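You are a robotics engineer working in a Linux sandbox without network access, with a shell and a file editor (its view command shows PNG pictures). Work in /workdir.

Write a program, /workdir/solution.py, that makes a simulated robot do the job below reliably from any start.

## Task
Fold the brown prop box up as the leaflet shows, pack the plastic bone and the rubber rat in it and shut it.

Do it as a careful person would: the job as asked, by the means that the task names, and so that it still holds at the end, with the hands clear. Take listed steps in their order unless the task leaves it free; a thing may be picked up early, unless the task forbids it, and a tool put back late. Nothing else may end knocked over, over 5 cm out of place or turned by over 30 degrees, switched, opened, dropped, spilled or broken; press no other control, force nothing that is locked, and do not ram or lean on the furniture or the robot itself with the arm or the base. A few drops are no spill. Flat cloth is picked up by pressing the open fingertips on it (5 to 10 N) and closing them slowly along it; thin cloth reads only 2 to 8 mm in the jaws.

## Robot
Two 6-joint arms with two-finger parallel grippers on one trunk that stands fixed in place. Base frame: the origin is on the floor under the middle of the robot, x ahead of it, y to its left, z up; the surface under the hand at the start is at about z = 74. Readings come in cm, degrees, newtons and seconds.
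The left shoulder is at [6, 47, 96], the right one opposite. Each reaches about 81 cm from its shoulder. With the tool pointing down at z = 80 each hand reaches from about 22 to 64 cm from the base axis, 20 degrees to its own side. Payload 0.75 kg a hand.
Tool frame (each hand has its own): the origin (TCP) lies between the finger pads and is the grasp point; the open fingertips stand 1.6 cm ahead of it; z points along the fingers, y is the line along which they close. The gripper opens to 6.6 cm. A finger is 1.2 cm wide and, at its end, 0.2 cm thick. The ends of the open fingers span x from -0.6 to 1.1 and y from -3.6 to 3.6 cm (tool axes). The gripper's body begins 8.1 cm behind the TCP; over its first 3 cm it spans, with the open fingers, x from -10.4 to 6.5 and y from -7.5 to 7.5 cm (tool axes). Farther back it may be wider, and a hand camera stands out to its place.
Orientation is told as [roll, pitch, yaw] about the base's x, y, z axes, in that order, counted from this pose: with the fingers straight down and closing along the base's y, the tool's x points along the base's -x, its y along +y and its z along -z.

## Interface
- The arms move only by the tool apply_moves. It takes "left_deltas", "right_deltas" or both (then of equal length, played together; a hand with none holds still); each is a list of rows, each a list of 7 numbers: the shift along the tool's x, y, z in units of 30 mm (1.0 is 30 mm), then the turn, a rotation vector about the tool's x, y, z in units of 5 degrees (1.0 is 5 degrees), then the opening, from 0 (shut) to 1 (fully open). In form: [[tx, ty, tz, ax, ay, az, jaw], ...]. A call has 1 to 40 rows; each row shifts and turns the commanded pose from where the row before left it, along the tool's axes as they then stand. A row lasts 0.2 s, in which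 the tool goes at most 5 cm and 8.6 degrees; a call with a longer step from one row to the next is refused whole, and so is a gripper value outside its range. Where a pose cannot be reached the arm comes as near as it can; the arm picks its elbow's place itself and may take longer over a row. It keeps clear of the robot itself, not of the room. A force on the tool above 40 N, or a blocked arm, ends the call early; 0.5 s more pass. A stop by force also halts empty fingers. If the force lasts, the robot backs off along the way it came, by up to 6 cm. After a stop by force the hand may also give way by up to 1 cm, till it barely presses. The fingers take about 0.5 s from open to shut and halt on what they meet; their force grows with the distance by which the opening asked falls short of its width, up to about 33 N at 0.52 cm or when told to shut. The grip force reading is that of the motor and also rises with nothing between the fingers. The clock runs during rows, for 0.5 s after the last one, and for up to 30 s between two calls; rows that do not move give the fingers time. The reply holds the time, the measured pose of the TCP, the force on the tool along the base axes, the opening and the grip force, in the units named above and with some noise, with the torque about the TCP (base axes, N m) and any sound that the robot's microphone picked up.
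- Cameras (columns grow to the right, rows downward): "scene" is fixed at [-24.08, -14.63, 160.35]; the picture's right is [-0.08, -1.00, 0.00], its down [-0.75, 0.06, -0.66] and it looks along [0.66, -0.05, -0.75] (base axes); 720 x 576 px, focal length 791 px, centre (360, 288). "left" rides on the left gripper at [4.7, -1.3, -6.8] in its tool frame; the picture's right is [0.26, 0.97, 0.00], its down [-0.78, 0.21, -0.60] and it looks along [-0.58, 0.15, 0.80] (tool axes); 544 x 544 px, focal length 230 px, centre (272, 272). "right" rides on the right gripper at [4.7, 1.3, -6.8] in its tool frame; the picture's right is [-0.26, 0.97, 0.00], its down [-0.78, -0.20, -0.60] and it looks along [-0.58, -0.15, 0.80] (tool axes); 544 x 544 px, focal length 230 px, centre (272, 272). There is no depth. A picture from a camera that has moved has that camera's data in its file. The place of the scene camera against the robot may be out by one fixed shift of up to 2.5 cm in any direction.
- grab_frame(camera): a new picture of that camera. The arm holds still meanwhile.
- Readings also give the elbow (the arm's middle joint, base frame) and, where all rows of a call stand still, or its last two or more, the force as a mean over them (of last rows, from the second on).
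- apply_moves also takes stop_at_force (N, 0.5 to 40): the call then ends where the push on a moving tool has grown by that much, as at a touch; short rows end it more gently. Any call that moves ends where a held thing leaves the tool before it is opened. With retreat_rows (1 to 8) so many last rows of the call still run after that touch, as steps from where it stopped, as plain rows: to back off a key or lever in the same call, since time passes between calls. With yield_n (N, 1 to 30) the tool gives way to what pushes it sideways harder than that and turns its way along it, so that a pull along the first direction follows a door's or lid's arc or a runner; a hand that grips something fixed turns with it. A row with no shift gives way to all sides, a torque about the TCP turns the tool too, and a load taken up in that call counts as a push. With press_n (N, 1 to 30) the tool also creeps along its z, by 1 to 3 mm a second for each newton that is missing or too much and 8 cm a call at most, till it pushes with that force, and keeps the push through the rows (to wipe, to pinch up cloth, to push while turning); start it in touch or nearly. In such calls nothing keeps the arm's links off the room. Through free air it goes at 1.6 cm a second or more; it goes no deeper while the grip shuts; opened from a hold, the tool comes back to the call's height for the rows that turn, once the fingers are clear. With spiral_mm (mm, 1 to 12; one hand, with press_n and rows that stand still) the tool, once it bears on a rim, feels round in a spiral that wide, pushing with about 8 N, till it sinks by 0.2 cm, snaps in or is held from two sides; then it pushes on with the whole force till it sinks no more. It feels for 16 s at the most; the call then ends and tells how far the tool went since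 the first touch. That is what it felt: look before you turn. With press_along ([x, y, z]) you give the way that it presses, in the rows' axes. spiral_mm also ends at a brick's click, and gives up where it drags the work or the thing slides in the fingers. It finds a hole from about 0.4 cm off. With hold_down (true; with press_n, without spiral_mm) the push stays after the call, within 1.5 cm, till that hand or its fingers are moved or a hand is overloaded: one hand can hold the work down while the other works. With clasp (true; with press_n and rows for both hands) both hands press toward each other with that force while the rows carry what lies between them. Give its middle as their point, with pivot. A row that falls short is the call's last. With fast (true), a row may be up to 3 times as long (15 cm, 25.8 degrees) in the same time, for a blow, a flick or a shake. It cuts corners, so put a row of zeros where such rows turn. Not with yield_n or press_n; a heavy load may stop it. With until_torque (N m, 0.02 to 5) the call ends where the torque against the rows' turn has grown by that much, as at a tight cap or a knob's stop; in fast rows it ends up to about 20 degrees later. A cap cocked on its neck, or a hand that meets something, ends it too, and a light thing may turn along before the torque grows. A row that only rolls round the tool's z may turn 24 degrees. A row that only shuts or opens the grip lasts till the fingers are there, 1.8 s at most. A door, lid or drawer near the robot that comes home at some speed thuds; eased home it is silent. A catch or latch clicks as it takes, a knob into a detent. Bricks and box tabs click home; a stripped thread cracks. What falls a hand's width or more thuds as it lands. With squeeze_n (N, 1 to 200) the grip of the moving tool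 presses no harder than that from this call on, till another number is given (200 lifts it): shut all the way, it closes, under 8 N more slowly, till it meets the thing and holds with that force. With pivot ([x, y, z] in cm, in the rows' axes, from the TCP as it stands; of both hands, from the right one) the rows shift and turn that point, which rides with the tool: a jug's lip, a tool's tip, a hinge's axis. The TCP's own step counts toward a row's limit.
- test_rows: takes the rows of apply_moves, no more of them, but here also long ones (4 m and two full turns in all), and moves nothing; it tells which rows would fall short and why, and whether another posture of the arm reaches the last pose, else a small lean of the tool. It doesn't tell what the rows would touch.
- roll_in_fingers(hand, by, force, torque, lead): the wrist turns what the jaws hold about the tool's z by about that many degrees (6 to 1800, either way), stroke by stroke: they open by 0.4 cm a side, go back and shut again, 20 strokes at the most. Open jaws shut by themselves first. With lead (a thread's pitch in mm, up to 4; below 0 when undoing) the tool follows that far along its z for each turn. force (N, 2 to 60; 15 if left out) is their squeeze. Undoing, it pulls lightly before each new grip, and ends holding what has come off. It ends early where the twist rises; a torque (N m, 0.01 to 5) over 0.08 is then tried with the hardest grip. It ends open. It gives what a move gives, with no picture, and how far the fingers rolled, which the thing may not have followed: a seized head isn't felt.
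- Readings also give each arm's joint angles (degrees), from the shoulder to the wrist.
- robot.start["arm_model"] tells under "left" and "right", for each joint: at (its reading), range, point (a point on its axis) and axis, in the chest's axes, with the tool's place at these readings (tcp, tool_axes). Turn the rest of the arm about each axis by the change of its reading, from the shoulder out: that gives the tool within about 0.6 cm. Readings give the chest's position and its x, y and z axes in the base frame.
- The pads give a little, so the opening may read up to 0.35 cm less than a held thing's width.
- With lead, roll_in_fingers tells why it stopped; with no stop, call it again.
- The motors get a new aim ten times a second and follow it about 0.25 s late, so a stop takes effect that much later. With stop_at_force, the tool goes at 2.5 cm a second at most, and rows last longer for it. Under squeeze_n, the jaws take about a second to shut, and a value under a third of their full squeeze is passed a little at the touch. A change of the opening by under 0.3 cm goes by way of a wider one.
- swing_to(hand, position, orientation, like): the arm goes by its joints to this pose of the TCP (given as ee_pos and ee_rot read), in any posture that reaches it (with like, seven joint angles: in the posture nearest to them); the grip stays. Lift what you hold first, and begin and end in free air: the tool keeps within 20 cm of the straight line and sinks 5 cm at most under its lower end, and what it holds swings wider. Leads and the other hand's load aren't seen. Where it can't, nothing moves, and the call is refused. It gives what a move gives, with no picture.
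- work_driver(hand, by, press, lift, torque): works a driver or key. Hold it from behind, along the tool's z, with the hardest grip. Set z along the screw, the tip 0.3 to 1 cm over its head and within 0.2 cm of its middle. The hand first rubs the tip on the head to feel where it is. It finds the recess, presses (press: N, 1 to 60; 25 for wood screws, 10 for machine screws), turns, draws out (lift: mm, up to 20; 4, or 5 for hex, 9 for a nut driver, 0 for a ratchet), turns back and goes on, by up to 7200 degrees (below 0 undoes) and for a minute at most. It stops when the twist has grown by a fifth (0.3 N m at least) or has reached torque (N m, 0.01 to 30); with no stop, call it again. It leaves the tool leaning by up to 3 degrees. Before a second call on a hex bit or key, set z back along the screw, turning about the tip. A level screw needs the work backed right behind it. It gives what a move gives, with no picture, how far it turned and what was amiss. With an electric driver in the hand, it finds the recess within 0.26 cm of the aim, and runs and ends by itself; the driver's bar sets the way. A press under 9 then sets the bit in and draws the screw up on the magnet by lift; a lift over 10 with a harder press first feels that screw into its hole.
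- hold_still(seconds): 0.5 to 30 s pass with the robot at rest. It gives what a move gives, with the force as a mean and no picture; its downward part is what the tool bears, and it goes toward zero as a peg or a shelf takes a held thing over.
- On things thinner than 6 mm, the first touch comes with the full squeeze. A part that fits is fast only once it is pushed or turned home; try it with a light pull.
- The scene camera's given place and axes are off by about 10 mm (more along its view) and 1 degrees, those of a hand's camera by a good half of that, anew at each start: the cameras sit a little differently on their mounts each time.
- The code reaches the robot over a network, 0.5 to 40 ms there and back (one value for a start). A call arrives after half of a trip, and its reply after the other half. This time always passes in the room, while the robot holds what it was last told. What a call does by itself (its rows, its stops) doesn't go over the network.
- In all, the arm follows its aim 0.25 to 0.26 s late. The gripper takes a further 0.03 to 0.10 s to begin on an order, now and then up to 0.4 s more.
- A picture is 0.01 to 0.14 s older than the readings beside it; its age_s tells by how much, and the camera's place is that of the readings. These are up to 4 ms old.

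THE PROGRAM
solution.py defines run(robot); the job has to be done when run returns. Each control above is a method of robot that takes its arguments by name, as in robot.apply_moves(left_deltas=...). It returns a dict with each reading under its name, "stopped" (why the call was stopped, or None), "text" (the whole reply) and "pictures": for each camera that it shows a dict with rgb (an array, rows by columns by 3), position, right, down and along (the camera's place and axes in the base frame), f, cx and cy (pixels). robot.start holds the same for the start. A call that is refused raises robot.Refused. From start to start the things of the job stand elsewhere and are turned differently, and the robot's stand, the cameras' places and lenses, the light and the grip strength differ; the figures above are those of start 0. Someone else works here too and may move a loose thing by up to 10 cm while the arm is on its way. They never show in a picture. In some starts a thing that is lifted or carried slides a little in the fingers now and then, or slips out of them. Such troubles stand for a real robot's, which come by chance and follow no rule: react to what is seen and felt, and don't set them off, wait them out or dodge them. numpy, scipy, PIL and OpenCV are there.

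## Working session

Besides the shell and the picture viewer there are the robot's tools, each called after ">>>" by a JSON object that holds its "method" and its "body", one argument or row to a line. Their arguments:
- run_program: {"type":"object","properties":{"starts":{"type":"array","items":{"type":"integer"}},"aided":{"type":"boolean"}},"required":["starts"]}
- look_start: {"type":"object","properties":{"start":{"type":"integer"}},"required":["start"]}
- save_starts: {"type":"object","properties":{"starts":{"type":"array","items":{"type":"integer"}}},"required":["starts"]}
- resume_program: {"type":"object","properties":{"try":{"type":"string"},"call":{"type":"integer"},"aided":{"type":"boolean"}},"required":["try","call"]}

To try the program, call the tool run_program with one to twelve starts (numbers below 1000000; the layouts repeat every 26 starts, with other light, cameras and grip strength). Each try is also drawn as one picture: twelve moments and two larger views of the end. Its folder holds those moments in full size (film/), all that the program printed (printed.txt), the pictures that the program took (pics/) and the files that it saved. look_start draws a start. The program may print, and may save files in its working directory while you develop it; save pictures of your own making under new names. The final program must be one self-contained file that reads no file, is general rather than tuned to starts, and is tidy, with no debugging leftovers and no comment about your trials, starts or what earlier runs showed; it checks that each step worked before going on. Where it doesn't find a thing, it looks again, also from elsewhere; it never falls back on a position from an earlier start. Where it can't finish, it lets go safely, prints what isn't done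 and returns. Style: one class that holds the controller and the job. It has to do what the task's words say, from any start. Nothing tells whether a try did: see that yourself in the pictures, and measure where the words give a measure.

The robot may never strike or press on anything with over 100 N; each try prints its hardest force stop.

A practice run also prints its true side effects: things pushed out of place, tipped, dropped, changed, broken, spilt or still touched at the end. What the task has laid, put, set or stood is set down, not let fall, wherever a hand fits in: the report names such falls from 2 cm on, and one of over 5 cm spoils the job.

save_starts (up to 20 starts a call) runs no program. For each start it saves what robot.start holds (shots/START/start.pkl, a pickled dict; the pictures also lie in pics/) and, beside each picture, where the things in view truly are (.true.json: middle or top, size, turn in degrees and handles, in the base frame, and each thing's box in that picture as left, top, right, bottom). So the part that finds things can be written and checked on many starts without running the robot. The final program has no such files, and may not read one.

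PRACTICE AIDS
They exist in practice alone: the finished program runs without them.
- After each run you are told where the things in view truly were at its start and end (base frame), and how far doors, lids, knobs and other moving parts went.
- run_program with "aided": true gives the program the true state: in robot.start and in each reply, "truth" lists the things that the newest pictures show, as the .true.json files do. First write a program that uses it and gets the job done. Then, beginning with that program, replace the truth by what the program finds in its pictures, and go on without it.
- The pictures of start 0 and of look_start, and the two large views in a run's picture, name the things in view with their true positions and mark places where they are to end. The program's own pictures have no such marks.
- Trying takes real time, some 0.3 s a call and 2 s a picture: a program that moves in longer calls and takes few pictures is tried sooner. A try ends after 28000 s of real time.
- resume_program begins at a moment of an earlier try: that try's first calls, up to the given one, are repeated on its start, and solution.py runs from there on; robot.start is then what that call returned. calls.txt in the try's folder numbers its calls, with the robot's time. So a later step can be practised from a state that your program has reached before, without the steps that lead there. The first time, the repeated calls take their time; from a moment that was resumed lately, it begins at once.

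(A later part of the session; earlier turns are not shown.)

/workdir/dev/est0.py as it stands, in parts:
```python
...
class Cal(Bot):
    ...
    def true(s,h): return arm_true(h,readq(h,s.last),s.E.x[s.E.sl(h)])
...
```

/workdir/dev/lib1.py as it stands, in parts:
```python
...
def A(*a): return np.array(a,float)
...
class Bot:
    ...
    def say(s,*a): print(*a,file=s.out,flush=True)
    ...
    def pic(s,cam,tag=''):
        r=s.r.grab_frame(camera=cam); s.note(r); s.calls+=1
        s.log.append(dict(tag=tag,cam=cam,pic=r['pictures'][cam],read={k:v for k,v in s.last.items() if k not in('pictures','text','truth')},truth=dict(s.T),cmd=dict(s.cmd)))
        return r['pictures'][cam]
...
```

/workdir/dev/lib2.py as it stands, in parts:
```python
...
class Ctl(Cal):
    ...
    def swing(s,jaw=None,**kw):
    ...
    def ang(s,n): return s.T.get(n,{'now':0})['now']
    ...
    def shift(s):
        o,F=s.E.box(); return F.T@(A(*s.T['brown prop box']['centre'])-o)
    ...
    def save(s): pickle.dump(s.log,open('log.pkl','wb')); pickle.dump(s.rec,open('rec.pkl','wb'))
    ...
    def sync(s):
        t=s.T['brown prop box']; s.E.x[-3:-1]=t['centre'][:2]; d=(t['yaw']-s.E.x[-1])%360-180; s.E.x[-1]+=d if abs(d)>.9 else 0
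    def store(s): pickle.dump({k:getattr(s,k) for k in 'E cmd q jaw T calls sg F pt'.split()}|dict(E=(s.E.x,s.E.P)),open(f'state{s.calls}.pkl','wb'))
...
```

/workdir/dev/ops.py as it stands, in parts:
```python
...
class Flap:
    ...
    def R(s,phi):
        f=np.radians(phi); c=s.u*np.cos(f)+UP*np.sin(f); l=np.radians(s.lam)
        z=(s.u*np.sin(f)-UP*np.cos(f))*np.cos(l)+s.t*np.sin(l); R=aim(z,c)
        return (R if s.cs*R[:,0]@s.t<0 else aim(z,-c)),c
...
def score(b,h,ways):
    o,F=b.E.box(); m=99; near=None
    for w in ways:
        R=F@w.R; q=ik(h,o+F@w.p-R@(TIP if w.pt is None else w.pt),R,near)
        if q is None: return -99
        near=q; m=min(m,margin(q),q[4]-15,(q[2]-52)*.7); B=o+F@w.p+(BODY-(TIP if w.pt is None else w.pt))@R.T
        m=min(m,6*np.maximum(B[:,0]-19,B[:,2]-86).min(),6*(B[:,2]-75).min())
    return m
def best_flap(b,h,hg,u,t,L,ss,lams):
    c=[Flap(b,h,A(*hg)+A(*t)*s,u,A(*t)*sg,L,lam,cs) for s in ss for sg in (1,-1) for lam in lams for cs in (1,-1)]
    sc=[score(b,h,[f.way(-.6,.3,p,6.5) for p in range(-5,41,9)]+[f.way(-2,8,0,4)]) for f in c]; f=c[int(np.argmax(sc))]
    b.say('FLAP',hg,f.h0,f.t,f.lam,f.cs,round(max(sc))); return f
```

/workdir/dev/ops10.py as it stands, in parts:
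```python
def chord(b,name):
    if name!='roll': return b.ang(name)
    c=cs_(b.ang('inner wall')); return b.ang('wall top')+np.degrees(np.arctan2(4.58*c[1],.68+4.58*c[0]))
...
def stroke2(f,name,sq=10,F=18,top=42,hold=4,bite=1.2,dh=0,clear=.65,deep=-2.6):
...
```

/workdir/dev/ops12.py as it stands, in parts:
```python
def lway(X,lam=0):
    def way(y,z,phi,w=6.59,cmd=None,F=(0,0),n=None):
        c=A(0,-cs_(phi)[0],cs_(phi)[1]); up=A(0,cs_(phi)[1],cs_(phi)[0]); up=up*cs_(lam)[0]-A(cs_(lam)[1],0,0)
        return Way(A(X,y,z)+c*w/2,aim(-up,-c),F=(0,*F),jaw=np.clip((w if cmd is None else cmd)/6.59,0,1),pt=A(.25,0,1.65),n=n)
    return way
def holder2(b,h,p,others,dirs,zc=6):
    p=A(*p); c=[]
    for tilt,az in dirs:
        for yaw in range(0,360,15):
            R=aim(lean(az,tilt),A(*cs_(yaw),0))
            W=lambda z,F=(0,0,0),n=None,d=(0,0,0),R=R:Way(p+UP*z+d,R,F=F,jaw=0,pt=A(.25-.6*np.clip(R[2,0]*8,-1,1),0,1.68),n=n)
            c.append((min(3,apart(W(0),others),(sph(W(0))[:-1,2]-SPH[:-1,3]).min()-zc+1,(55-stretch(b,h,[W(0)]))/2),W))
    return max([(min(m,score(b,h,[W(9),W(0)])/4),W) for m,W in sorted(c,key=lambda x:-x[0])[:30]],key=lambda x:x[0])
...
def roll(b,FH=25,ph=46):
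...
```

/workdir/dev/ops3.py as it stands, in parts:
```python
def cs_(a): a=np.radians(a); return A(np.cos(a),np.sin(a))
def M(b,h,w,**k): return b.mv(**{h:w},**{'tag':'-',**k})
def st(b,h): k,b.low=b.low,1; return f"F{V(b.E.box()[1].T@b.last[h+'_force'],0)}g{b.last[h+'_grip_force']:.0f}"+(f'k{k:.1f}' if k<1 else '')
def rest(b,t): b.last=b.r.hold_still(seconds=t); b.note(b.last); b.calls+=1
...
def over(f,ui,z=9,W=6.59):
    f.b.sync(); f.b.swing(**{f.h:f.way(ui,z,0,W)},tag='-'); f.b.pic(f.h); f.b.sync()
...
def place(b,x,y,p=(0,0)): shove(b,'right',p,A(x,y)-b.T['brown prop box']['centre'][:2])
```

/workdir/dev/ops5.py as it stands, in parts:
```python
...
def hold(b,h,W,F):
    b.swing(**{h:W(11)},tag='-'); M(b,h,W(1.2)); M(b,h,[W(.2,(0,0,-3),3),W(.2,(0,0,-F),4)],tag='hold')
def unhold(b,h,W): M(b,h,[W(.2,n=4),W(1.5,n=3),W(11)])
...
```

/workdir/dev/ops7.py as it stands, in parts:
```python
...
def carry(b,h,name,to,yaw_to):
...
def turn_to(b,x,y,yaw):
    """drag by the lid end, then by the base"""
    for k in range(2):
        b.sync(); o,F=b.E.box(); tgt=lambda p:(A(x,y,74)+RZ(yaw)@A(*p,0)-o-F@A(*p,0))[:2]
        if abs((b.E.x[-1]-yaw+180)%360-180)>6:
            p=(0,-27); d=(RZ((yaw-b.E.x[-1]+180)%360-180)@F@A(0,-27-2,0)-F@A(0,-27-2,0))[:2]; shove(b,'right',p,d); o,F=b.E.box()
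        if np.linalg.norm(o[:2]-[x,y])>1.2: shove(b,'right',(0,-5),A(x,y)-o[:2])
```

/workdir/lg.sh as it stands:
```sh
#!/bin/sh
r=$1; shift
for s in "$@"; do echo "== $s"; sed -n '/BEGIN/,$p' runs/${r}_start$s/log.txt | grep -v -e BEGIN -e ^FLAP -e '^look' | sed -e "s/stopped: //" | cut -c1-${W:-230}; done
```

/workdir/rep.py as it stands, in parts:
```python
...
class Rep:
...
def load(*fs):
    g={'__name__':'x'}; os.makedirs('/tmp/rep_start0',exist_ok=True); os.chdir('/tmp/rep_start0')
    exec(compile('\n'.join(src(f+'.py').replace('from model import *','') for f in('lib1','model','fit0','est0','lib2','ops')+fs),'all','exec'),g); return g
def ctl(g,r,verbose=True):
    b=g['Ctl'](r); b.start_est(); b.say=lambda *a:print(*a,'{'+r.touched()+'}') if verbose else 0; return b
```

```bash
cd /workdir; cat > dev/ops13.py <<'E'
def nudge(b,goal=9,top=28):
    f=best_flap(b,'right',(0,13.56),(0,1),(1,0),5.22,(0,),(12,17)); over(f,-1)
    for k,sq in enumerate((7,7,8,9,10,11)):
        if chord(b,'roll')>=goal: return
        stroke2(f,'roll',sq=sq,F=21,top=top,hold=2)
    raise RuntimeError('no nudge')
def bend_top(b,FH=25,end=104,Y=10.8):
    b.sync(); h='left'; a0=chord(b,'roll'); JW=2.5
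    def on(w,a,n=2):
        ph=np.interp(a,[30,90],[46,56]); H=A(13.56,.15)+.15*cs_(a-90)
        p=H+5.2*cs_(a)-1.3*cs_(90-ph) if a<90-ph else H+np.interp(a,[90-ph,90],[3.9,3.9])*cs_(a)
        if p[1]<.2: p=p+(.2-p[1])/cs_(90-ph)[1]*cs_(90-ph)
        return Wl(w,p,ph,3*cs_(a+90)*min(1,a/15)+[0,-2*(a<12)],n)
    def Wl(w,p,ph,F=(0,0),n=None):
        q=A(*p)+JW*A(-cs_(ph)[0],cs_(ph)[1])*0
        return w(q[0]+b.shift()[1],q[1],ph,JW,F=F,n=n)
    c=[]
    for X in(-3,0,3):
        w=lway(X); KEY=[w(21,3,46,JW)]+[on(w,a) for a in(15,60,90,end)]
        m,W=holder2(b,'right',(0,Y,0),KEY,[(t,a) for t in(30,36) for a in(75,90,105)]); c.append((min(m,score(b,h,KEY)/4),X,W))
    b.say([(round(x[0],1),x[1]) for x in c]); m,X,W=max(c,key=lambda x:x[0]); w=lway(X); b.say(W(0).R[:,0],W(0).R[:,2])
    def show(): b.pic(h); b.say('   ',st(b,h),*[b.ang(n) for n in('front wall','wall top','inner wall')])
    hold(b,'right',W,FH); b.swing(left=w(22,9,46,JW),tag='over'); b.pic(h); b.sync()
    M(b,h,[w(21,2,46,JW),w(20,.2,46,JW,F=(0,-2),n=4)])
    for As in((0,a0,a0+10,a0+20),(45,58,70),(82,94,end)): M(b,h,[on(w,a) for a in As],learn=0,tag=f'a{As[-1]:.0f}'); show()
    rest(b,5); M(b,h,[on(w,80),on(w,60),w(20,3,50,JW),w(20,10,46,JW)],learn=0); unhold(b,'right',W); show()
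E
cat > r5.py <<'E'
from rep import *
g=load('ops3','ops4','ops5','ops6','ops7','ops9','ops10','ops12','ops13')
s,wt,iw=map(float,sys.argv[1:4])
r=Rep((36.5,-7,8),{'side':s,'ear':78,'wall top':wt,'inner wall':iw},err=1); b=ctl(g,r); b.cap=43; b.store=lambda:0
g['bend_top'](b)
n=len(r.film); r.show(list(range(2,n))[:7],(36.5,-7,8),views=((0,0),(90,0)),ctr=(0,13,5),sc=10)
E
time python r5.py 84 8 1
```

```text
[(np.float64(1.0), -3), (np.float64(1.0), 0), (np.float64(1.0), 3)] {}
[-0.46  0.8   0.38] [ 0.13  0.48 -0.87] {}
#3 hold r (0.0,10.9,0.4) e(0.0,0.1,0.2) F(-16,-18,36) w-0.0 | ls=84 rs=86 lfe=78 rfe=78 lbe=78 rbe=78 wt=8 B(-0.7,0.0)2  {rFmax:43 rF-1/rfe:1 rF-1/fw:23}
#4 over l (-3.0,21.1,10.0) e(0.0,0.0,0.1) F(-1,3,17) w2.5 |  B(-0.6,0.0)2  {rF-1/fw:23}
#7 a29 l (-3.0,16.3,2.5) e(0.0,0.0,0.0) F(0,2,-19) w2.5 | wt=18 iw=10 B(0.0,0.0)0  {rF-1/fw:25 lF1/t:19 lF1/iw:2}
    F(0,2,-19)g1k0.9 -0.0 18.5 9.6 {}
#9 a70 l (-2.9,14.4,4.7) e(0.1,0.1,-0.1) F(-8,16,17) w2.5 | wt=55 iw=13 B(0.0,0.0)0  {lF1/iw:5 rF-1/fw:24}
    F(-8,16,17)g2 -0.1 55.2 12.6 {}
#11 a104 l (-2.9,12.1,5.0) e(0.1,0.0,0.0) F(-6,17,18) w2.5 | wt=91 B(0.0,-0.1)0  {lF1/iw:5 rF-1/fw:24}
    F(-6,17,18)g1 -0.1 91.2 12.6 {}
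    F(3,-2,-17)g0 -0.0 50.3 1.0 {lF1/iw:4 rF-1/fw:24}
real	0m6.093s
user	0m6.056s
sys	0m0.125s
```

```bash
cd /workdir; cat > dev/e25.py <<'E'
def run(robot):
    b=Ctl(robot); b.load('/workdir/runs/025_start15/state222.pkl'); b.say('BEGIN'); b.cap=43
    try:
        place(b,41,-24); nudge(b); b.store()
        carry(b,'right','plastic bone',(55,-14),90)
        turn_to(b,36.5,-7,8); b.pic('scene'); b.store()
        bend_top(b); b.store()
        roll(b)
    except RuntimeError as e: b.say(e)
    b.pic('scene'); b.store(); b.save()
E
./mk.sh dev/ops3.py dev/ops4.py dev/ops5.py dev/ops6.py dev/ops7.py dev/ops9.py dev/ops10.py dev/ops12.py dev/ops13.py dev/e25.py
```

```text
(no output)
```

>>> {"method": "resume_program", "body": {
  "try": "025_start15",
  "call": 222,
  "aided": true
}}

```text
start 15: the program ran to its end; ended at 880 s after 49 calls; force stops 0; side effects: none; picture: runs/038_start15/film.png
truly, at the start (base frame, cm): brown prop box middle [40.5, -20.6, 74.1], turned 171.0 degrees; plastic bone middle [35.2, 7.5, 75.2], turned -18.0 degrees; brown prop box inside top [40.4, -20.7, 74.3], turned 171.0 degrees; rubber rat middle [54.8, 8.9, 75.3], turned -136.0 degrees; brown prop box right side middle [30.0, -18.8, 74.1], turned to 0.0 degrees (shut 90.0, open 0.0); brown prop box right front ear middle [31.8, -7.7, 74.1], turned to -0.0 degrees (shut 90.0, open 0.0); brown prop box front wall middle [42.3, -9.6, 74.1], turned to -0.0 degrees (shut 90.0, open 0.0); brown prop box wall top middle [42.7, -6.8, 74.1], turned to -0.0 degrees (shut 90.0, open 0.0); brown prop box right back ear middle [28.2, -29.8, 74.1], turned to 0.0 degrees (shut 90.0, open 0.0); brown prop box inner wall middle [43.2, -4.1, 74.1], turned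 to 0.0 degrees (shut 90.0, open 0.0); brown prop box back wall middle [38.6, -31.5, 74.1], turned to -0.0 degrees (shut 90.0, open 0.0); brown prop box left side middle [50.9, -22.3, 74.1], turned to 0.0 degrees (shut 90.0, open 0.0); brown prop box left front ear middle [52.8, -11.2, 74.1], turned to -0.0 degrees (shut 90.0, open 0.0); brown prop box left back ear middle [49.1, -33.2, 74.1], turned to 0.0 degrees (shut 90.0, open 0.0); brown prop box right lid wing middle [27.4, -40.8, 74.1], turned to 0.0 degrees (shut 90.0, open 0.0); brown prop box lid middle [36.9, -42.0, 74.1], turned to 0.0 degrees (shut 90.0, open 0.0)
truly, at the end (base frame, cm): brown prop box middle [43.7, -31.8, 74.2], turned -178.0 degrees; plastic bone middle [35.2, 7.5, 75.2], turned -18.0 degrees; brown prop box inside top [43.7, -32.0, 74.3], turned -178.0 degrees; rubber rat middle [54.8, 8.9, 75.3], turned -136.0 degrees; brown prop box inner wall middle [43.2, -15.2, 74.5], turned to -0.5 degrees (shut 90.0, open 0.0); brown prop box wall top middle [43.3, -17.9, 74.2], turned to 6.9 degrees (shut 90.0, open 0.0); brown prop box front wall middle [43.3, -20.7, 74.2], turned to -1.1 degrees (shut 90.0, open 0.0); brown prop box left front ear middle [49.0, -22.3, 76.9], turned to 69.5 degrees (shut 90.0, open 0.0); brown prop box right front ear middle [37.6, -23.0, 77.1], turned to 76.9 degrees (shut 90.0, open 0.0); brown prop box left side middle [52.0, -31.6, 76.7], turned to 85.7 degrees (shut 90.0, open 0.0); brown prop box right side middle [35.1, -32.1, 76.6], turned to 79.7 degrees (shut 90.0, open 0.0); brown prop box left back ear middle [49.6, -40.6, 76.8], turned to 77.9 degrees (shut 90.0, open 0.0); brown prop box right back ear middle [38.0, -41.0, 77.0], turned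 to 76.8 degrees (shut 90.0, open 0.0); brown prop box back wall middle [44.0, -43.0, 74.2], turned to 0.1 degrees (shut 90.0, open 0.0); leaflet middle [80.8, -13.3, 87.3], turned -99.0 degrees; brown prop box lid middle [44.3, -53.6, 74.1], turned to 0.1 degrees (shut 90.0, open 0.0)
truly, parts that move: brown prop box right side turns from 90 (shut) to 0 (open) degrees: 0 at the start, 0 to 79.7 on the way, 79.7 at the end; brown prop box right front ear turns from 90 (shut) to 0 (open) degrees: -0 at the start, -0 to 77.2 on the way, 76.9 at the end; brown prop box front wall turns from 90 (shut) to 0 (open) degrees: -0 at the start, -1.1 to 0.1 on the way, -1.1 at the end; brown prop box wall top turns from 90 (shut) to 0 (open) degrees: -0 at the start, -0 to 23.8 on the way, 6.9 at the end; brown prop box right back ear turns from 90 (shut) to 0 (open) degrees: 0 at the start, 0 to 77 on the way, 76.8 at the end; brown prop box inner wall turns from 90 (shut) to 0 (open) degrees: 0 at the start, -1.3 to 14.9 on the way, -0.5 at the end; brown prop box back wall turns from 90 (shut) to 0 (open) degrees: -0 at the start, -0.3 to 0.1 on the way, 0.1 at the end; brown prop box left side turns from 90 (shut) to 0 (open) degrees: 0 at the start, 0 to 92 on the way, 85.7 at the end
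```

```bash
cd /workdir; W=220 ./lg.sh 038 15
```

```text
== 15
#226 shove (0.0,0.0,0.0) (-2.2,5.9,0.0) 12 rs=80 rfe=77 rbe=77 ls=85 lfe=79 lbe=78 B(-1.7,5.1)2
#234 roll [0 ui-0.5 w0.2g8,-1.2 1/-1 c0/31 d-0.3F(6,9,5)g0 ] -> 1/-1
#241 roll [1 ui-0.5 w0.1g9,-0.0 21/14 c34/31 d-0.3F(12,15,6)g5 ] -> 6/-1
#248 roll [4 ui-0.5 w0.1g9,-0.9 21/14 c34/35 d-0.7F(10,14,7)g7 ] -> 6/-0
#255 roll [5 ui-0.5 w0.2g7,-1.0 21/15 c34/36 d-0.8F(3,7,5)g6 ] -> 6/-1
#262 roll [5 ui-0.5 w0.2g8,-0.6 24/12 c35/36 d-0.6F(11,11,7)g8 ] -> 7/-1
#269 roll [6 ui-0.6 w-0.2g9,-0.6 23/14 c36/37 d-0.5F(12,11,5)g9 ] -> 7/-0
no nudge
```

```bash
cd /workdir; ls runs/038_start15/*.pkl; tail -3 runs/038_start15/calls.txt | cut -c1-150; cat > dev/e25.py <<'E'
import glob
def run(robot):
    b=Ctl(robot); b.load(glob.glob('/workdir/runs/038_start15/state*.pkl')[0]); b.say('BEGIN'); b.cap=43
    try:
        carry(b,'right','plastic bone',(55,-14),90)
        turn_to(b,36.5,-7,8); b.pic('scene'); b.store()
        bend_top(b); b.store()
        roll(b)
    except RuntimeError as e: b.say(e)
    b.pic('scene'); b.store(); b.save()
E
./mk.sh dev/ops3.py dev/ops4.py dev/ops5.py dev/ops6.py dev/ops7.py dev/ops9.py dev/ops10.py dev/ops12.py dev/ops13.py dev/e25.py
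```

```text
runs/038_start15/log.pkl
runs/038_start15/rec.pkl
runs/038_start15/state271.pkl
269 879.7 s apply_moves
270 879.7 s grab_frame
271 879.8 s grab_frame
```

>>> {"method": "resume_program", "body": {
  "try": "038_start15",
  "call": 271,
  "aided": true
}}

```text
start 15: the program ran to its end; ended at 1017 s after 67 calls; force stops 3, the hardest at 40 N; side effects: prop box inner is still touched; picture: runs/039_start15/film.png
truly, at the start (base frame, cm): brown prop box middle [40.5, -20.6, 74.1], turned 171.0 degrees; plastic bone middle [35.2, 7.5, 75.2], turned -18.0 degrees; brown prop box inside top [40.4, -20.7, 74.3], turned 171.0 degrees; rubber rat middle [54.8, 8.9, 75.3], turned -136.0 degrees; brown prop box right side middle [30.0, -18.8, 74.1], turned to 0.0 degrees (shut 90.0, open 0.0); brown prop box right front ear middle [31.8, -7.7, 74.1], turned to -0.0 degrees (shut 90.0, open 0.0); brown prop box front wall middle [42.3, -9.6, 74.1], turned to -0.0 degrees (shut 90.0, open 0.0); brown prop box wall top middle [42.7, -6.8, 74.1], turned to -0.0 degrees (shut 90.0, open 0.0); brown prop box right back ear middle [28.2, -29.8, 74.1], turned to 0.0 degrees (shut 90.0, open 0.0); brown prop box inner wall middle [43.2, -4.1, 74.1], turned to 0.0 degrees (shut 90.0, open 0.0); brown prop box back wall middle [38.6, -31.5, 74.1], turned to -0.0 degrees (shut 90.0, open 0.0); brown prop box left side middle [50.9, -22.3, 74.1], turned to 0.0 degrees (shut 90.0, open 0.0); brown prop box left front ear middle [52.8, -11.2, 74.1], turned to -0.0 degrees (shut 90.0, open 0.0); brown prop box left back ear middle [49.1, -33.2, 74.1], turned to 0.0 degrees (shut 90.0, open 0.0); brown prop box right lid wing middle [27.4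, -40.8, 74.1], turned to 0.0 degrees (shut 90.0, open 0.0); brown prop box lid middle [36.9, -42.0, 74.1], turned to 0.0 degrees (shut 90.0, open 0.0)
truly, at the end (base frame, cm): brown prop box middle [35.6, -24.2, 74.1], turned 177.0 degrees; plastic bone middle [54.9, -14.5, 75.2], turned -91.0 degrees; brown prop box inside top [35.6, -24.4, 74.3], turned 177.0 degrees; rubber rat middle [54.8, 8.9, 75.3], turned -136.0 degrees; brown prop box inner wall middle [36.3, -9.9, 78.5], turned to 1.5 degrees (shut 90.0, open 0.0); brown prop box wall top middle [36.3, -10.7, 75.8], turned to 54.5 degrees (shut 90.0, open 0.0); brown prop box front wall middle [36.1, -13.2, 74.8], turned to 16.0 degrees (shut 90.0, open 0.0); brown prop box left front ear middle [41.9, -15.3, 77.1], turned to 72.9 degrees (shut 90.0, open 0.0); brown prop box right front ear middle [30.4, -14.9, 76.9], turned to 76.4 degrees (shut 90.0, open 0.0); brown prop box left side middle [44.2, -24.6, 76.6], turned to 79.5 degrees (shut 90.0, open 0.0); brown prop box right side middle [27.1, -23.8, 76.6], turned to 82.6 degrees (shut 90.0, open 0.0); brown prop box left back ear middle [41.1, -33.4, 77.0], turned to 77.1 degrees (shut 90.0, open 0.0); brown prop box right back ear middle [29.3, -32.9, 76.9], turned to 76.0 degrees (shut 90.0, open 0.0); brown prop box right lid wing middle [24.8, -45.7, 74.2], turned to 0.2 degrees (shut 90.0, open 0.0); brown prop box back wall middle [35.0, -35.3, 74.1], turned to -0.0 degrees (shut 90.0, open 0.0); brown prop box lid middle [34.4, -45.9, 74.1], turned to 0.0 degrees (shut 90.0, open 0.0)
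truly, parts that move: brown prop box right side turns from 90 (shut) to 0 (open) degrees: 0 at the start, 0 to 84 on the way, 82.6 at the end; brown prop box right front ear turns from 90 (shut) to 0 (open) degrees: -0 at the start, -0 to 77.2 on the way, 76.4 at the end; brown prop box front wall turns from 90 (shut) to 0 (open) degrees: -0 at the start, -1.1 to 36.1 on the way, 16 at the end; brown prop box wall top turns from 90 (shut) to 0 (open) degrees: -0 at the start, -0 to 93.4 on the way, 54.5 at the end; brown prop box right back ear turns from 90 (shut) to 0 (open) degrees: 0 at the start, 0 to 77 on the way, 76 at the end; brown prop box inner wall turns from 90 (shut) to 0 (open) degrees: 0 at the start, -1.5 to 14.9 on the way, 1.5 at the end; brown prop box back wall turns from 90 (shut) to 0 (open) degrees: -0 at the start, -0.3 to 0.1 on the way, -0 at the end; brown prop box left side turns from 90 (shut) to 0 (open) degrees: 0 at the start, 0 to 92 on the way, 79.5 at the end
```

```bash
cd /workdir; W=220 ./lg.sh 039 15
```

```text
== 15
#272 carry 4 r (-8.1,37.9,10.6) e(0.0,0.0,0.4) F(-1,-1,-6) w3.9 | rs=80 rfe=77 wt=7 rbe=77 ls=86 lfe=70 lbe=78 B(0.4,-1.4)2 
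#274 grip r (-8.3,37.8,0.8) e(-0.2,-0.1,-0.4) F(-9,-13,4) w1.5 |  B(0.4,-1.4)2 
#276 put r (11.8,16.3,10.4) e(0.1,-0.1,0.2) F(-2,-1,-9) w3.7 |  B(0.4,-1.4)2 
#280 shove (0.0,-5.0,0.0) (-6.3,25.0,0.0) 12  B(-5.0,23.3)1
#284 shove (0.0,-5.0,0.0) (-1.3,1.8,0.0) 14  B(-1.0,1.7)0
[(np.float64(1.0), -3), (np.float64(1.0), 0), (np.float64(1.0), 3)]
[-0.46  0.8   0.38] [ 0.13  0.48 -0.87]
#288 hold r (0.1,10.9,0.1) e(0.1,0.1,-0.1) F(-1,-2,21) w0.0 | rs=84 B(-0.3,-0.1)1 
#289 over l (-3.2,21.1,10.0) e(-0.2,-0.1,0.1) F(1,-2,6) w2.5 |  B(-0.3,-0.1)1 
#292 a28 l (-2.7,16.3,2.7) e(0.3,-0.2,0.2) F(1,3,-12) w2.5 | wt=22 iw=9 B(0.0,0.0)0 
    F(1,3,-12)g1k0.8 0.0 21.8 9.1
#294 a70 l (-2.9,14.2,4.9) e(0.1,-0.1,0.1) F(-5,10,5) w2.6 | wt=58 iw=12 B(0.0,0.0)0 
    F(-5,10,5)g2 0.0 58.3 12.2
#296 a104 l (-2.9,11.9,5.2) e(0.1,-0.1,0.2) F(-6,11,6) w2.5 | wt=91 B(0.0,0.0)0 
    F(-6,11,6)g1 0.0 91.4 11.1
    F(2,-1,-10)g0 -0.0 52.4 1.4
holder 2.0
#305 hold r (0.1,-4.1,0.2) e(0.1,-0.1,0.0) F(2,0,29) w0.0 | wt=52 iw=1 B(0.0,0.0)0 
#306 roll l (-2.6,19.1,9.9) e(-2.7,-0.3,0.5) F(3,-2,-2) w3.2 |  B(0.0,0.0)0 stopped in row 6 (left): F at 40 N 
#308 pinch l (-2.5,18.4,9.1) e(-2.5,3.3,6.4) F(1,-4,-1) w3.2 |  B(0.0,0.0)0 stopped in row 4 (left): F at 40 N 
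#309 lift l (-0.2,11.7,7.0) e(-0.2,-0.7,1.0) F(-8,17,0) w0.0 |  B(0.0,0.0)0 
    F(-5,10,1)g1 0.0 52.3 1.3 85.0 83.9
#312 back l (-0.2,15.4,3.6) e(-0.2,-0.3,0.2) F(-9,5,8) w6.6 |  B(0.0,0.0)0 
    F(-9,5,8)g0 0.0 52.3 1.3 85.0 83.9
#314 f16.0 l (0.3,10.5,3.4) e(0.3,-0.1,0.5) F(4,1,-8) w6.6 | fw=3 B(-0.1,-1.2)0 
#315 f56 l (0.2,7.9,5.9) e(0.2,0.3,0.1) F(3,0,-6) w6.6 | fw=30 wt=68 ls=82 B(-0.1,-2.5)1 
#316 f72 l (0.0,5.7,6.7) e(0.0,0.0,0.1) F(-1,3,5) w6.6 | fw=36 lfe=73 B(-0.1,-4.7)1 
#317 f94 l (-0.1,2.0,6.9) e(-0.1,0.0,0.0) F(-7,13,6) w6.6 | fw=28 wt=64 B(-0.2,-9.0)1 
    F(-5,12,5)g0 28.2 63.6 1.4 79.5 82.6
#320 vee45 l (0.2,-1.5,6.5) e(0.2,0.0,0.4) F(-7,17,7) w4.2 | fw=25 wt=74 B(-0.2,-12.9)1 
    F(-7,17,7)g0 25.2 73.7 3.4 79.5 82.6
#322 vee70 l (0.8,-2.1,6.2) e(0.8,-0.2,1.3) F(-2,16,16) w4.7 | fw=22 wt=80 iw=4 B(-0.2,-13.0)0 
    F(-2,16,16)g2 22.2 79.6 4.5 79.5 82.6
#324 vee90 l (1.2,-2.3,6.0) e(1.2,-0.3,1.7) F(1,11,15) w4.7 | wt=83 B(-0.2,-13.0)0 
    F(1,11,15)g5 20.0 83.0 4.7 79.5 82.6
#326 vee105 l (1.2,-2.4,5.8) e(1.1,-0.2,2.1) F(2,6,14) w4.6 |  B(-0.2,-13.0)0 
    F(2,6,14)g7 19.9 85.1 5.2 79.5 82.6
#328 vee120 l (1.2,-2.4,5.8) e(0.9,-0.2,2.7) F(6,4,14) w4.6 |  B(-0.2,-13.0)0 
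    F(6,4,14)g16k0.9 20.0 85.2 5.0 79.5 82.6
#330 vee135 l (1.2,-2.4,5.9) e(0.8,-0.3,3.3) F(6,3,15) w4.5 | wt=88 iw=2 B(-0.2,-13.0)0 
    F(6,3,15)g30k0.9 20.1 88.0 1.9 79.5 82.6
#332 vee150 l (1.2,-2.4,5.9) e(0.6,-0.6,3.9) F(5,4,15) w4.5 |  B(-0.2,-13.0)0 
    F(5,4,15)g30k0.9 20.1 88.3 1.5 79.5 82.6
#334 vee162 l (1.2,-2.4,5.9) e(0.6,-0.9,4.5) F(-1,11,16) w4.4 |  B(-0.2,-13.0)0 
    F(-1,11,16)g28k1.0 20.1 88.3 1.4 79.5 82.6
  !336 r (0.3,-4.7,0.3) e(0.3,-0.8,-10.8) F(2,-2,8) w0.0 stopped in row 11 (right): F at 40 N 
#337 free r (-10.3,-33.5,25.6) e(-0.4,0.1,-0.5) F(11,3,4) w0.0 | fw=16 wt=54 B(-1.8,-16.5)-7 
no reach left [0.   0.51 1.39] [-59.72  69.98  27.2   -2.72  77.45 -63.25]
```

View /workdir/v/maps.png

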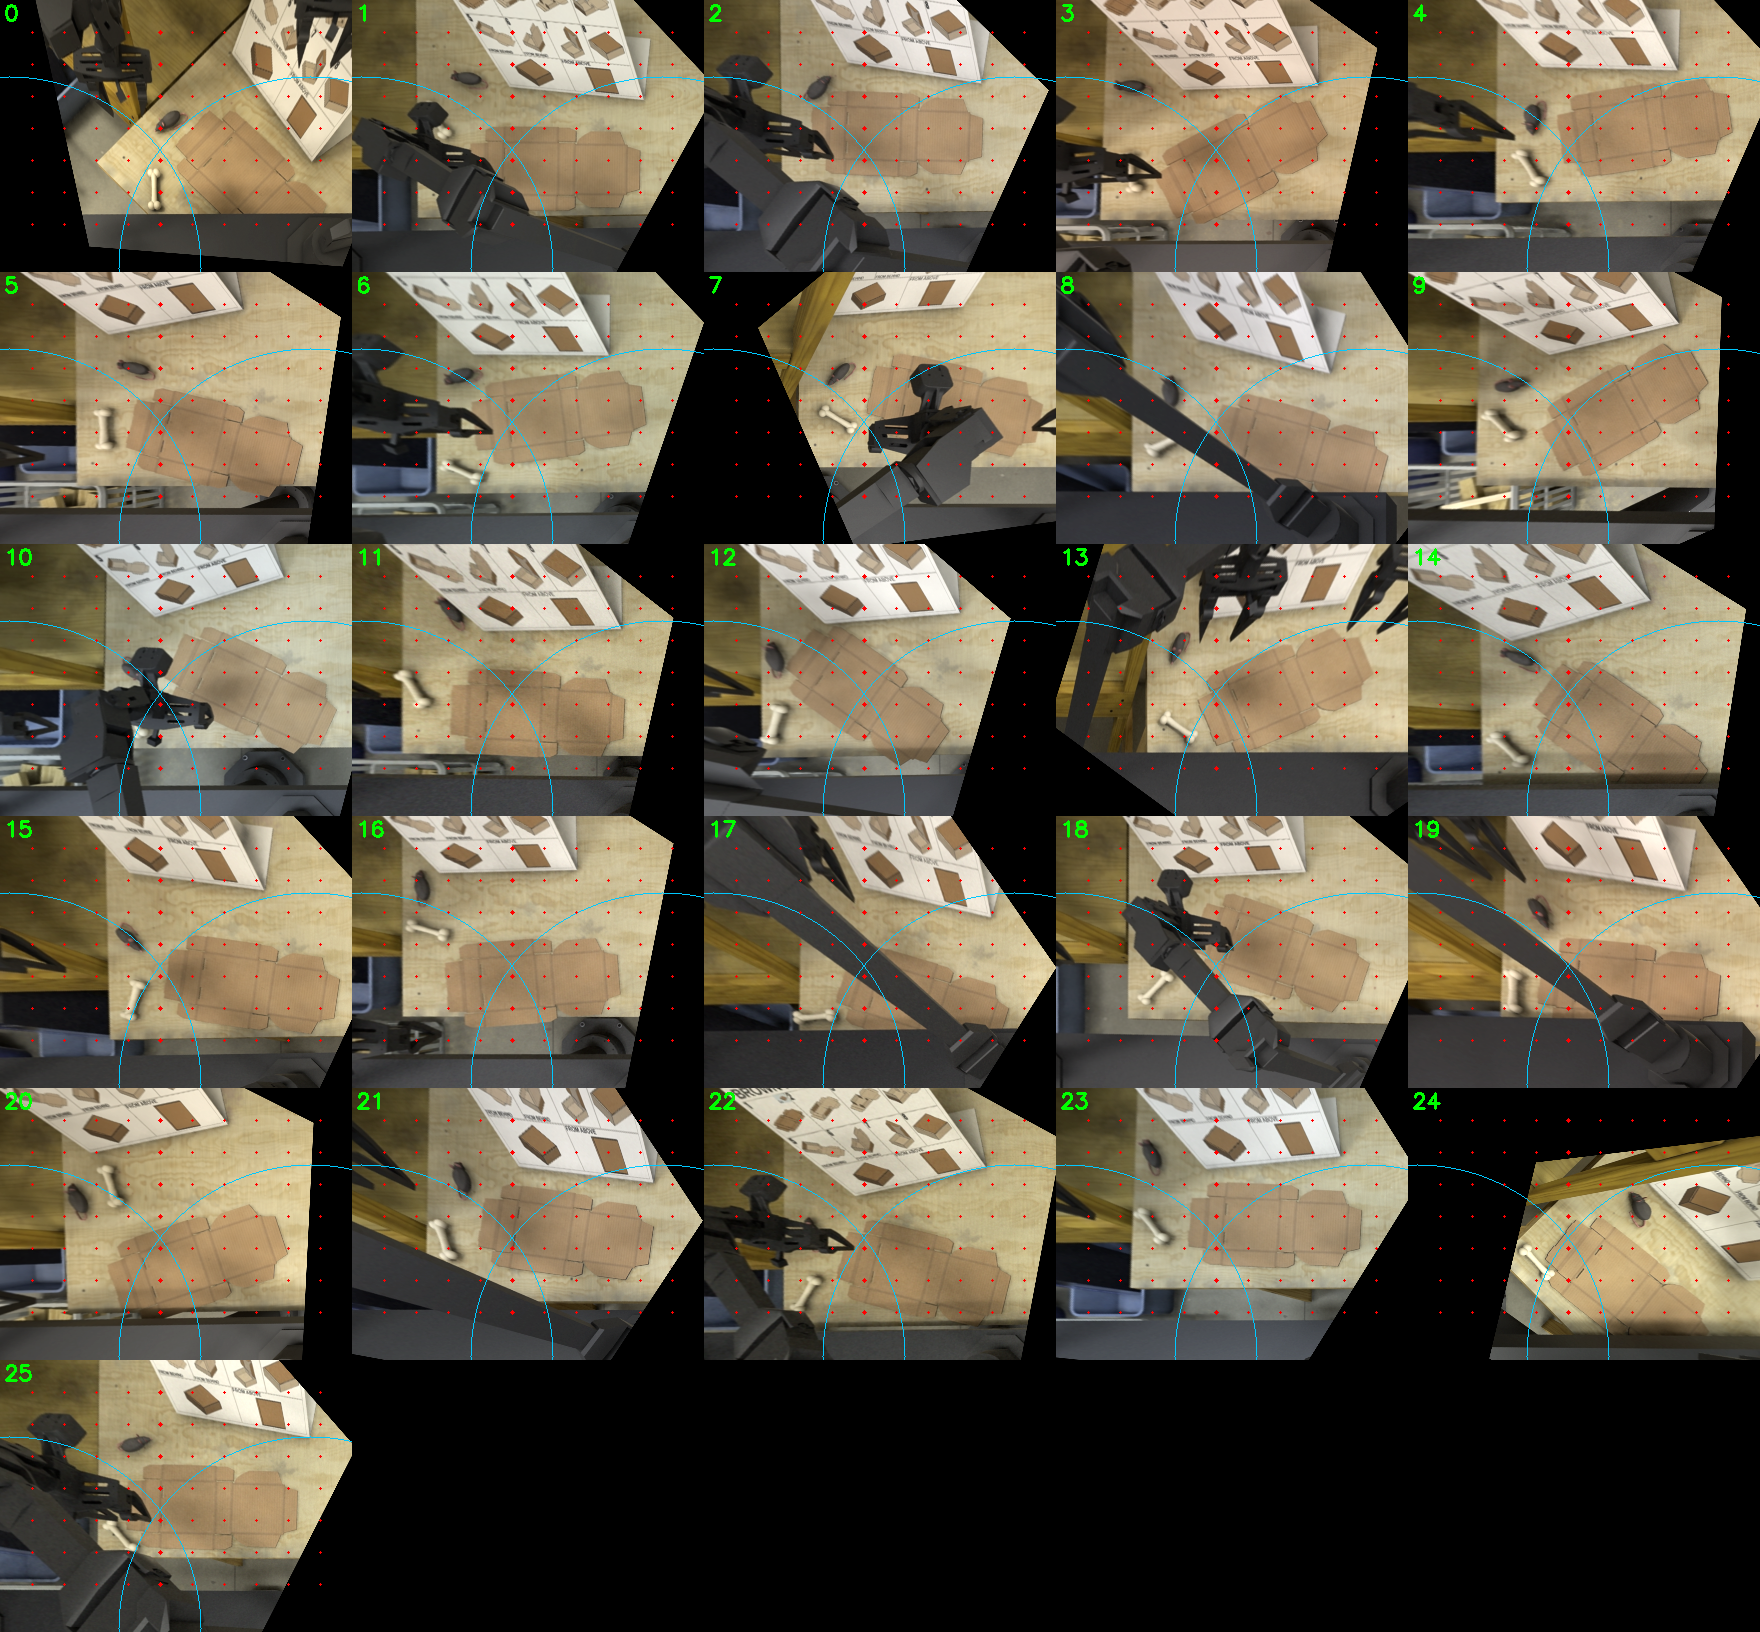

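View /workdir/runs/039_start15/film.png

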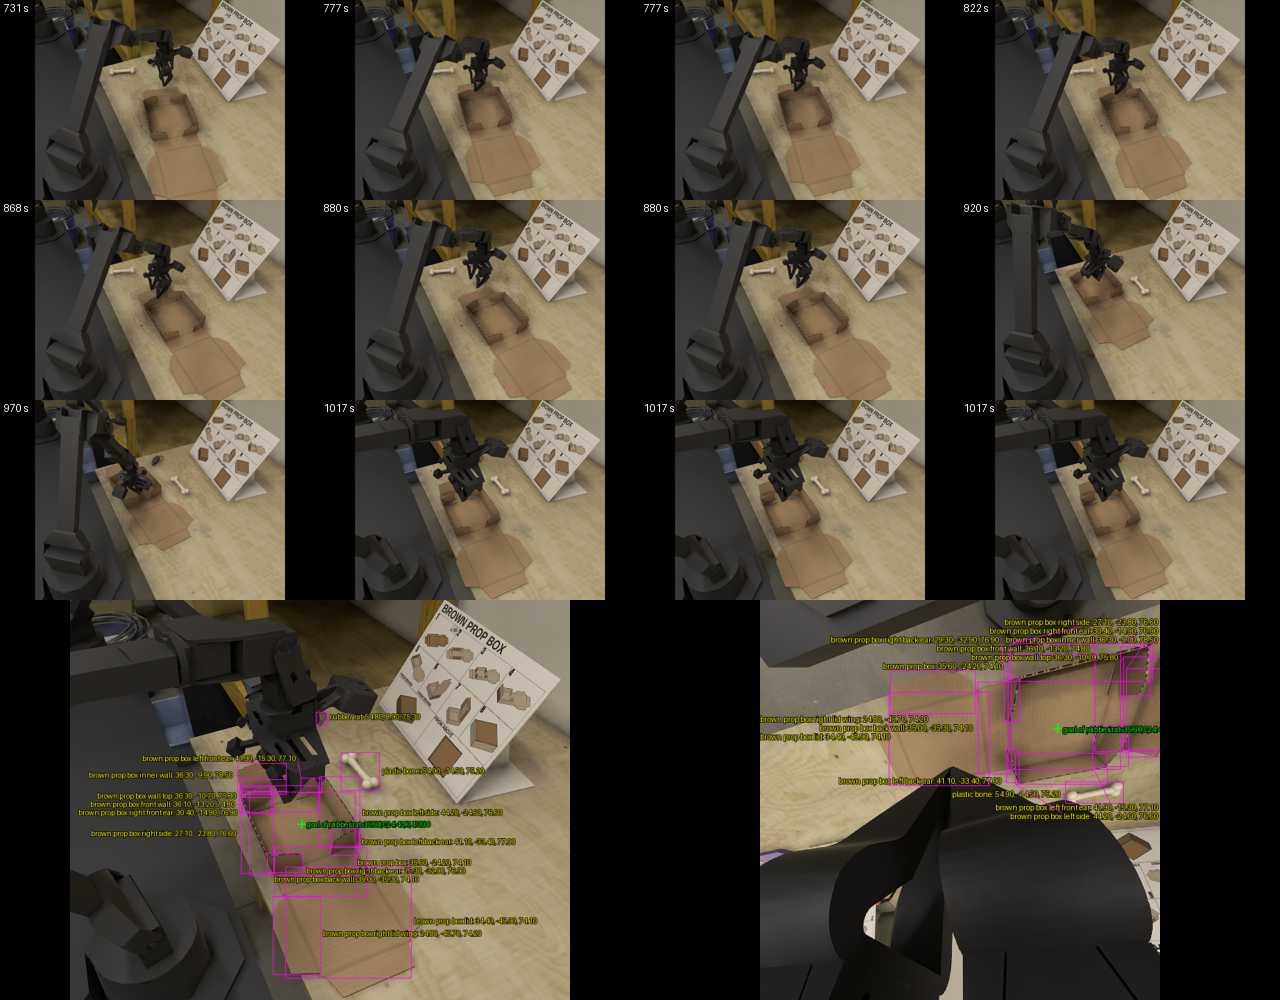

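```bash
cd /workdir; cat maps.py; ls runs/039_start15 runs/039_start15/film runs/039_start15/pics | head -70
```

```text
import cv2, numpy as np, json, pickle
S=3.2; W,H=int(110*S),int(85*S)   # y from 50 to -60 (left to right), x from 90 to 5
def px(x,y): return (int((50-y)*S),int((90-x)*S))
tiles=[]
for i in range(26):
    p=pickle.load(open(f'shots/{i}/start.pkl','rb'))['pictures']['scene']
    K=np.array([[p['f'],0,p['cx']-.5],[0,p['f'],p['cy']-.5],[0,0,1]]); Rc=np.array([p['right'],p['down'],p['along']])
    Hm=K@Rc@np.array([[0,-1/S,0],[-1/S,0,0],np.array([90,50,74])-p['position']]).T
    im=cv2.warpPerspective(cv2.GaussianBlur(p['rgb'],(0,0),.8),Hm,(W,H),flags=cv2.INTER_LINEAR|cv2.WARP_INVERSE_MAP)[...,::-1].copy()
    im=(im*(200/np.percentile(im,92))).clip(0,255).astype(np.uint8)
    for sy in (47,-47): cv2.circle(im,px(6,sy),int(60*S),(255,200,0),1)
    for x in range(20,90,10):
        for y in range(-50,50,10): cv2.circle(im,px(x,y),2 if y==0 else 1,(0,0,255),-1)
    cv2.putText(im,str(i),(4,20),0,.7,(0,255,0),2)
    tiles.append(im)
tiles+= [tiles[0]*0]*4
cv2.imwrite('v/maps.png',np.vstack([np.hstack(tiles[r*5:r*5+5]) for r in range(6)]))
runs/039_start15:
calls.txt
film
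film.png
log.pkl
log.txt
pics
printed.txt
rec.pkl
solution.py
state285.pkl
state301.pkl
state319.pkl
state335.pkl
state338.pkl

runs/039_start15/film:
00_731s.png
01_777s.png
02_777s.png
03_822s.png
04_868s.png
05_880s.png
06_880s.png
07_920s.png
08_970s.png
09_1017s.png
10_1017s.png
11_1017s.png

runs/039_start15/pics:
321_scene.json
321_scene.png
335_scene.json
335_scene.png
340_left.json
340_left.png
343_left.json
343_left.png
345_left.json
345_left.png
347_left.json
347_left.png
351_left.json
351_left.png
358_left.json
358_left.png
362_left.json
362_left.png
364_left.json
364_left.png
370_left.json
370_left.png
372_left.json
372_left.png
374_left.json
374_left.png
376_left.json
376_left.png
378_left.json
378_left.png
380_left.json
380_left.png
382_left.json
382_left.png
384_left.json
384_left.png
386_left.json
386_left.png
389_scene.json
```

```bash
cd /workdir; python - <<'E'
import cv2,numpy as np,pickle,json
t=[]
for i in (15,17,19,0,24,14):
    p=pickle.load(open(f'shots/{i}/start.pkl','rb'))['pictures']['scene']
    im=p['rgb'][...,::-1].copy(); im=(im*(200/np.percentile(im,92))).clip(0,255).astype(np.uint8); cv2.putText(im,str(i),(4,25),0,1,(0,255,0),2); t.append(im); print(i,np.round(p['position'],1),np.round(p['along'],2),p['f'])
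cv2.imwrite('v/a.png',cv2.resize(np.vstack([np.hstack(t[:3]),np.hstack(t[3:])]),None,fx=.85,fy=.85,interpolation=cv2.INTER_AREA))
import glob
for i in range(26):
    s={}
    for f in glob.glob(f'shots/{i}/pics/*.true.json'):
        d=json.load(open(f)); d=d if isinstance(d,list) else d.get('things',d)
        for x in d:
            if 'prop box' not in x['name'] and x['name'] not in('plastic bone','rubber rat'): s[x['name']]=(x['centre'],x['yaw'])
    print(i,s)
E
```

```text
15 [ 10.4 -83.6 141.6] [ 0.31  0.66 -0.69] 652.8
17 [ -8.6 -70.4 141.4] [ 0.42  0.66 -0.62] 669.5
19 [ -27.6 -100.5  150.1] [ 0.47  0.7  -0.54] 791.3
0 [-24.1 -14.6 160.4] [ 0.66 -0.05 -0.75] 791.3
24 [ 45.2  54.8 135.4] [-0.18 -0.77 -0.61] 776.6
14 [ 28.6 -84.6 138.3] [ 0.12  0.78 -0.62] 668.6
0 {'leaflet': ([61.3, -42.4, 87.3], -144.0)}
1 {}
2 {}
3 {}
4 {}
5 {}
6 {}
7 {}
8 {}
9 {}
10 {}
11 {}
12 {}
13 {}
14 {}
15 {}
16 {}
17 {}
18 {}
19 {}
20 {}
21 {}
22 {}
23 {}
24 {'leaflet': ([54.6, -46.2, 87.3], -134.0)}
25 {}
```

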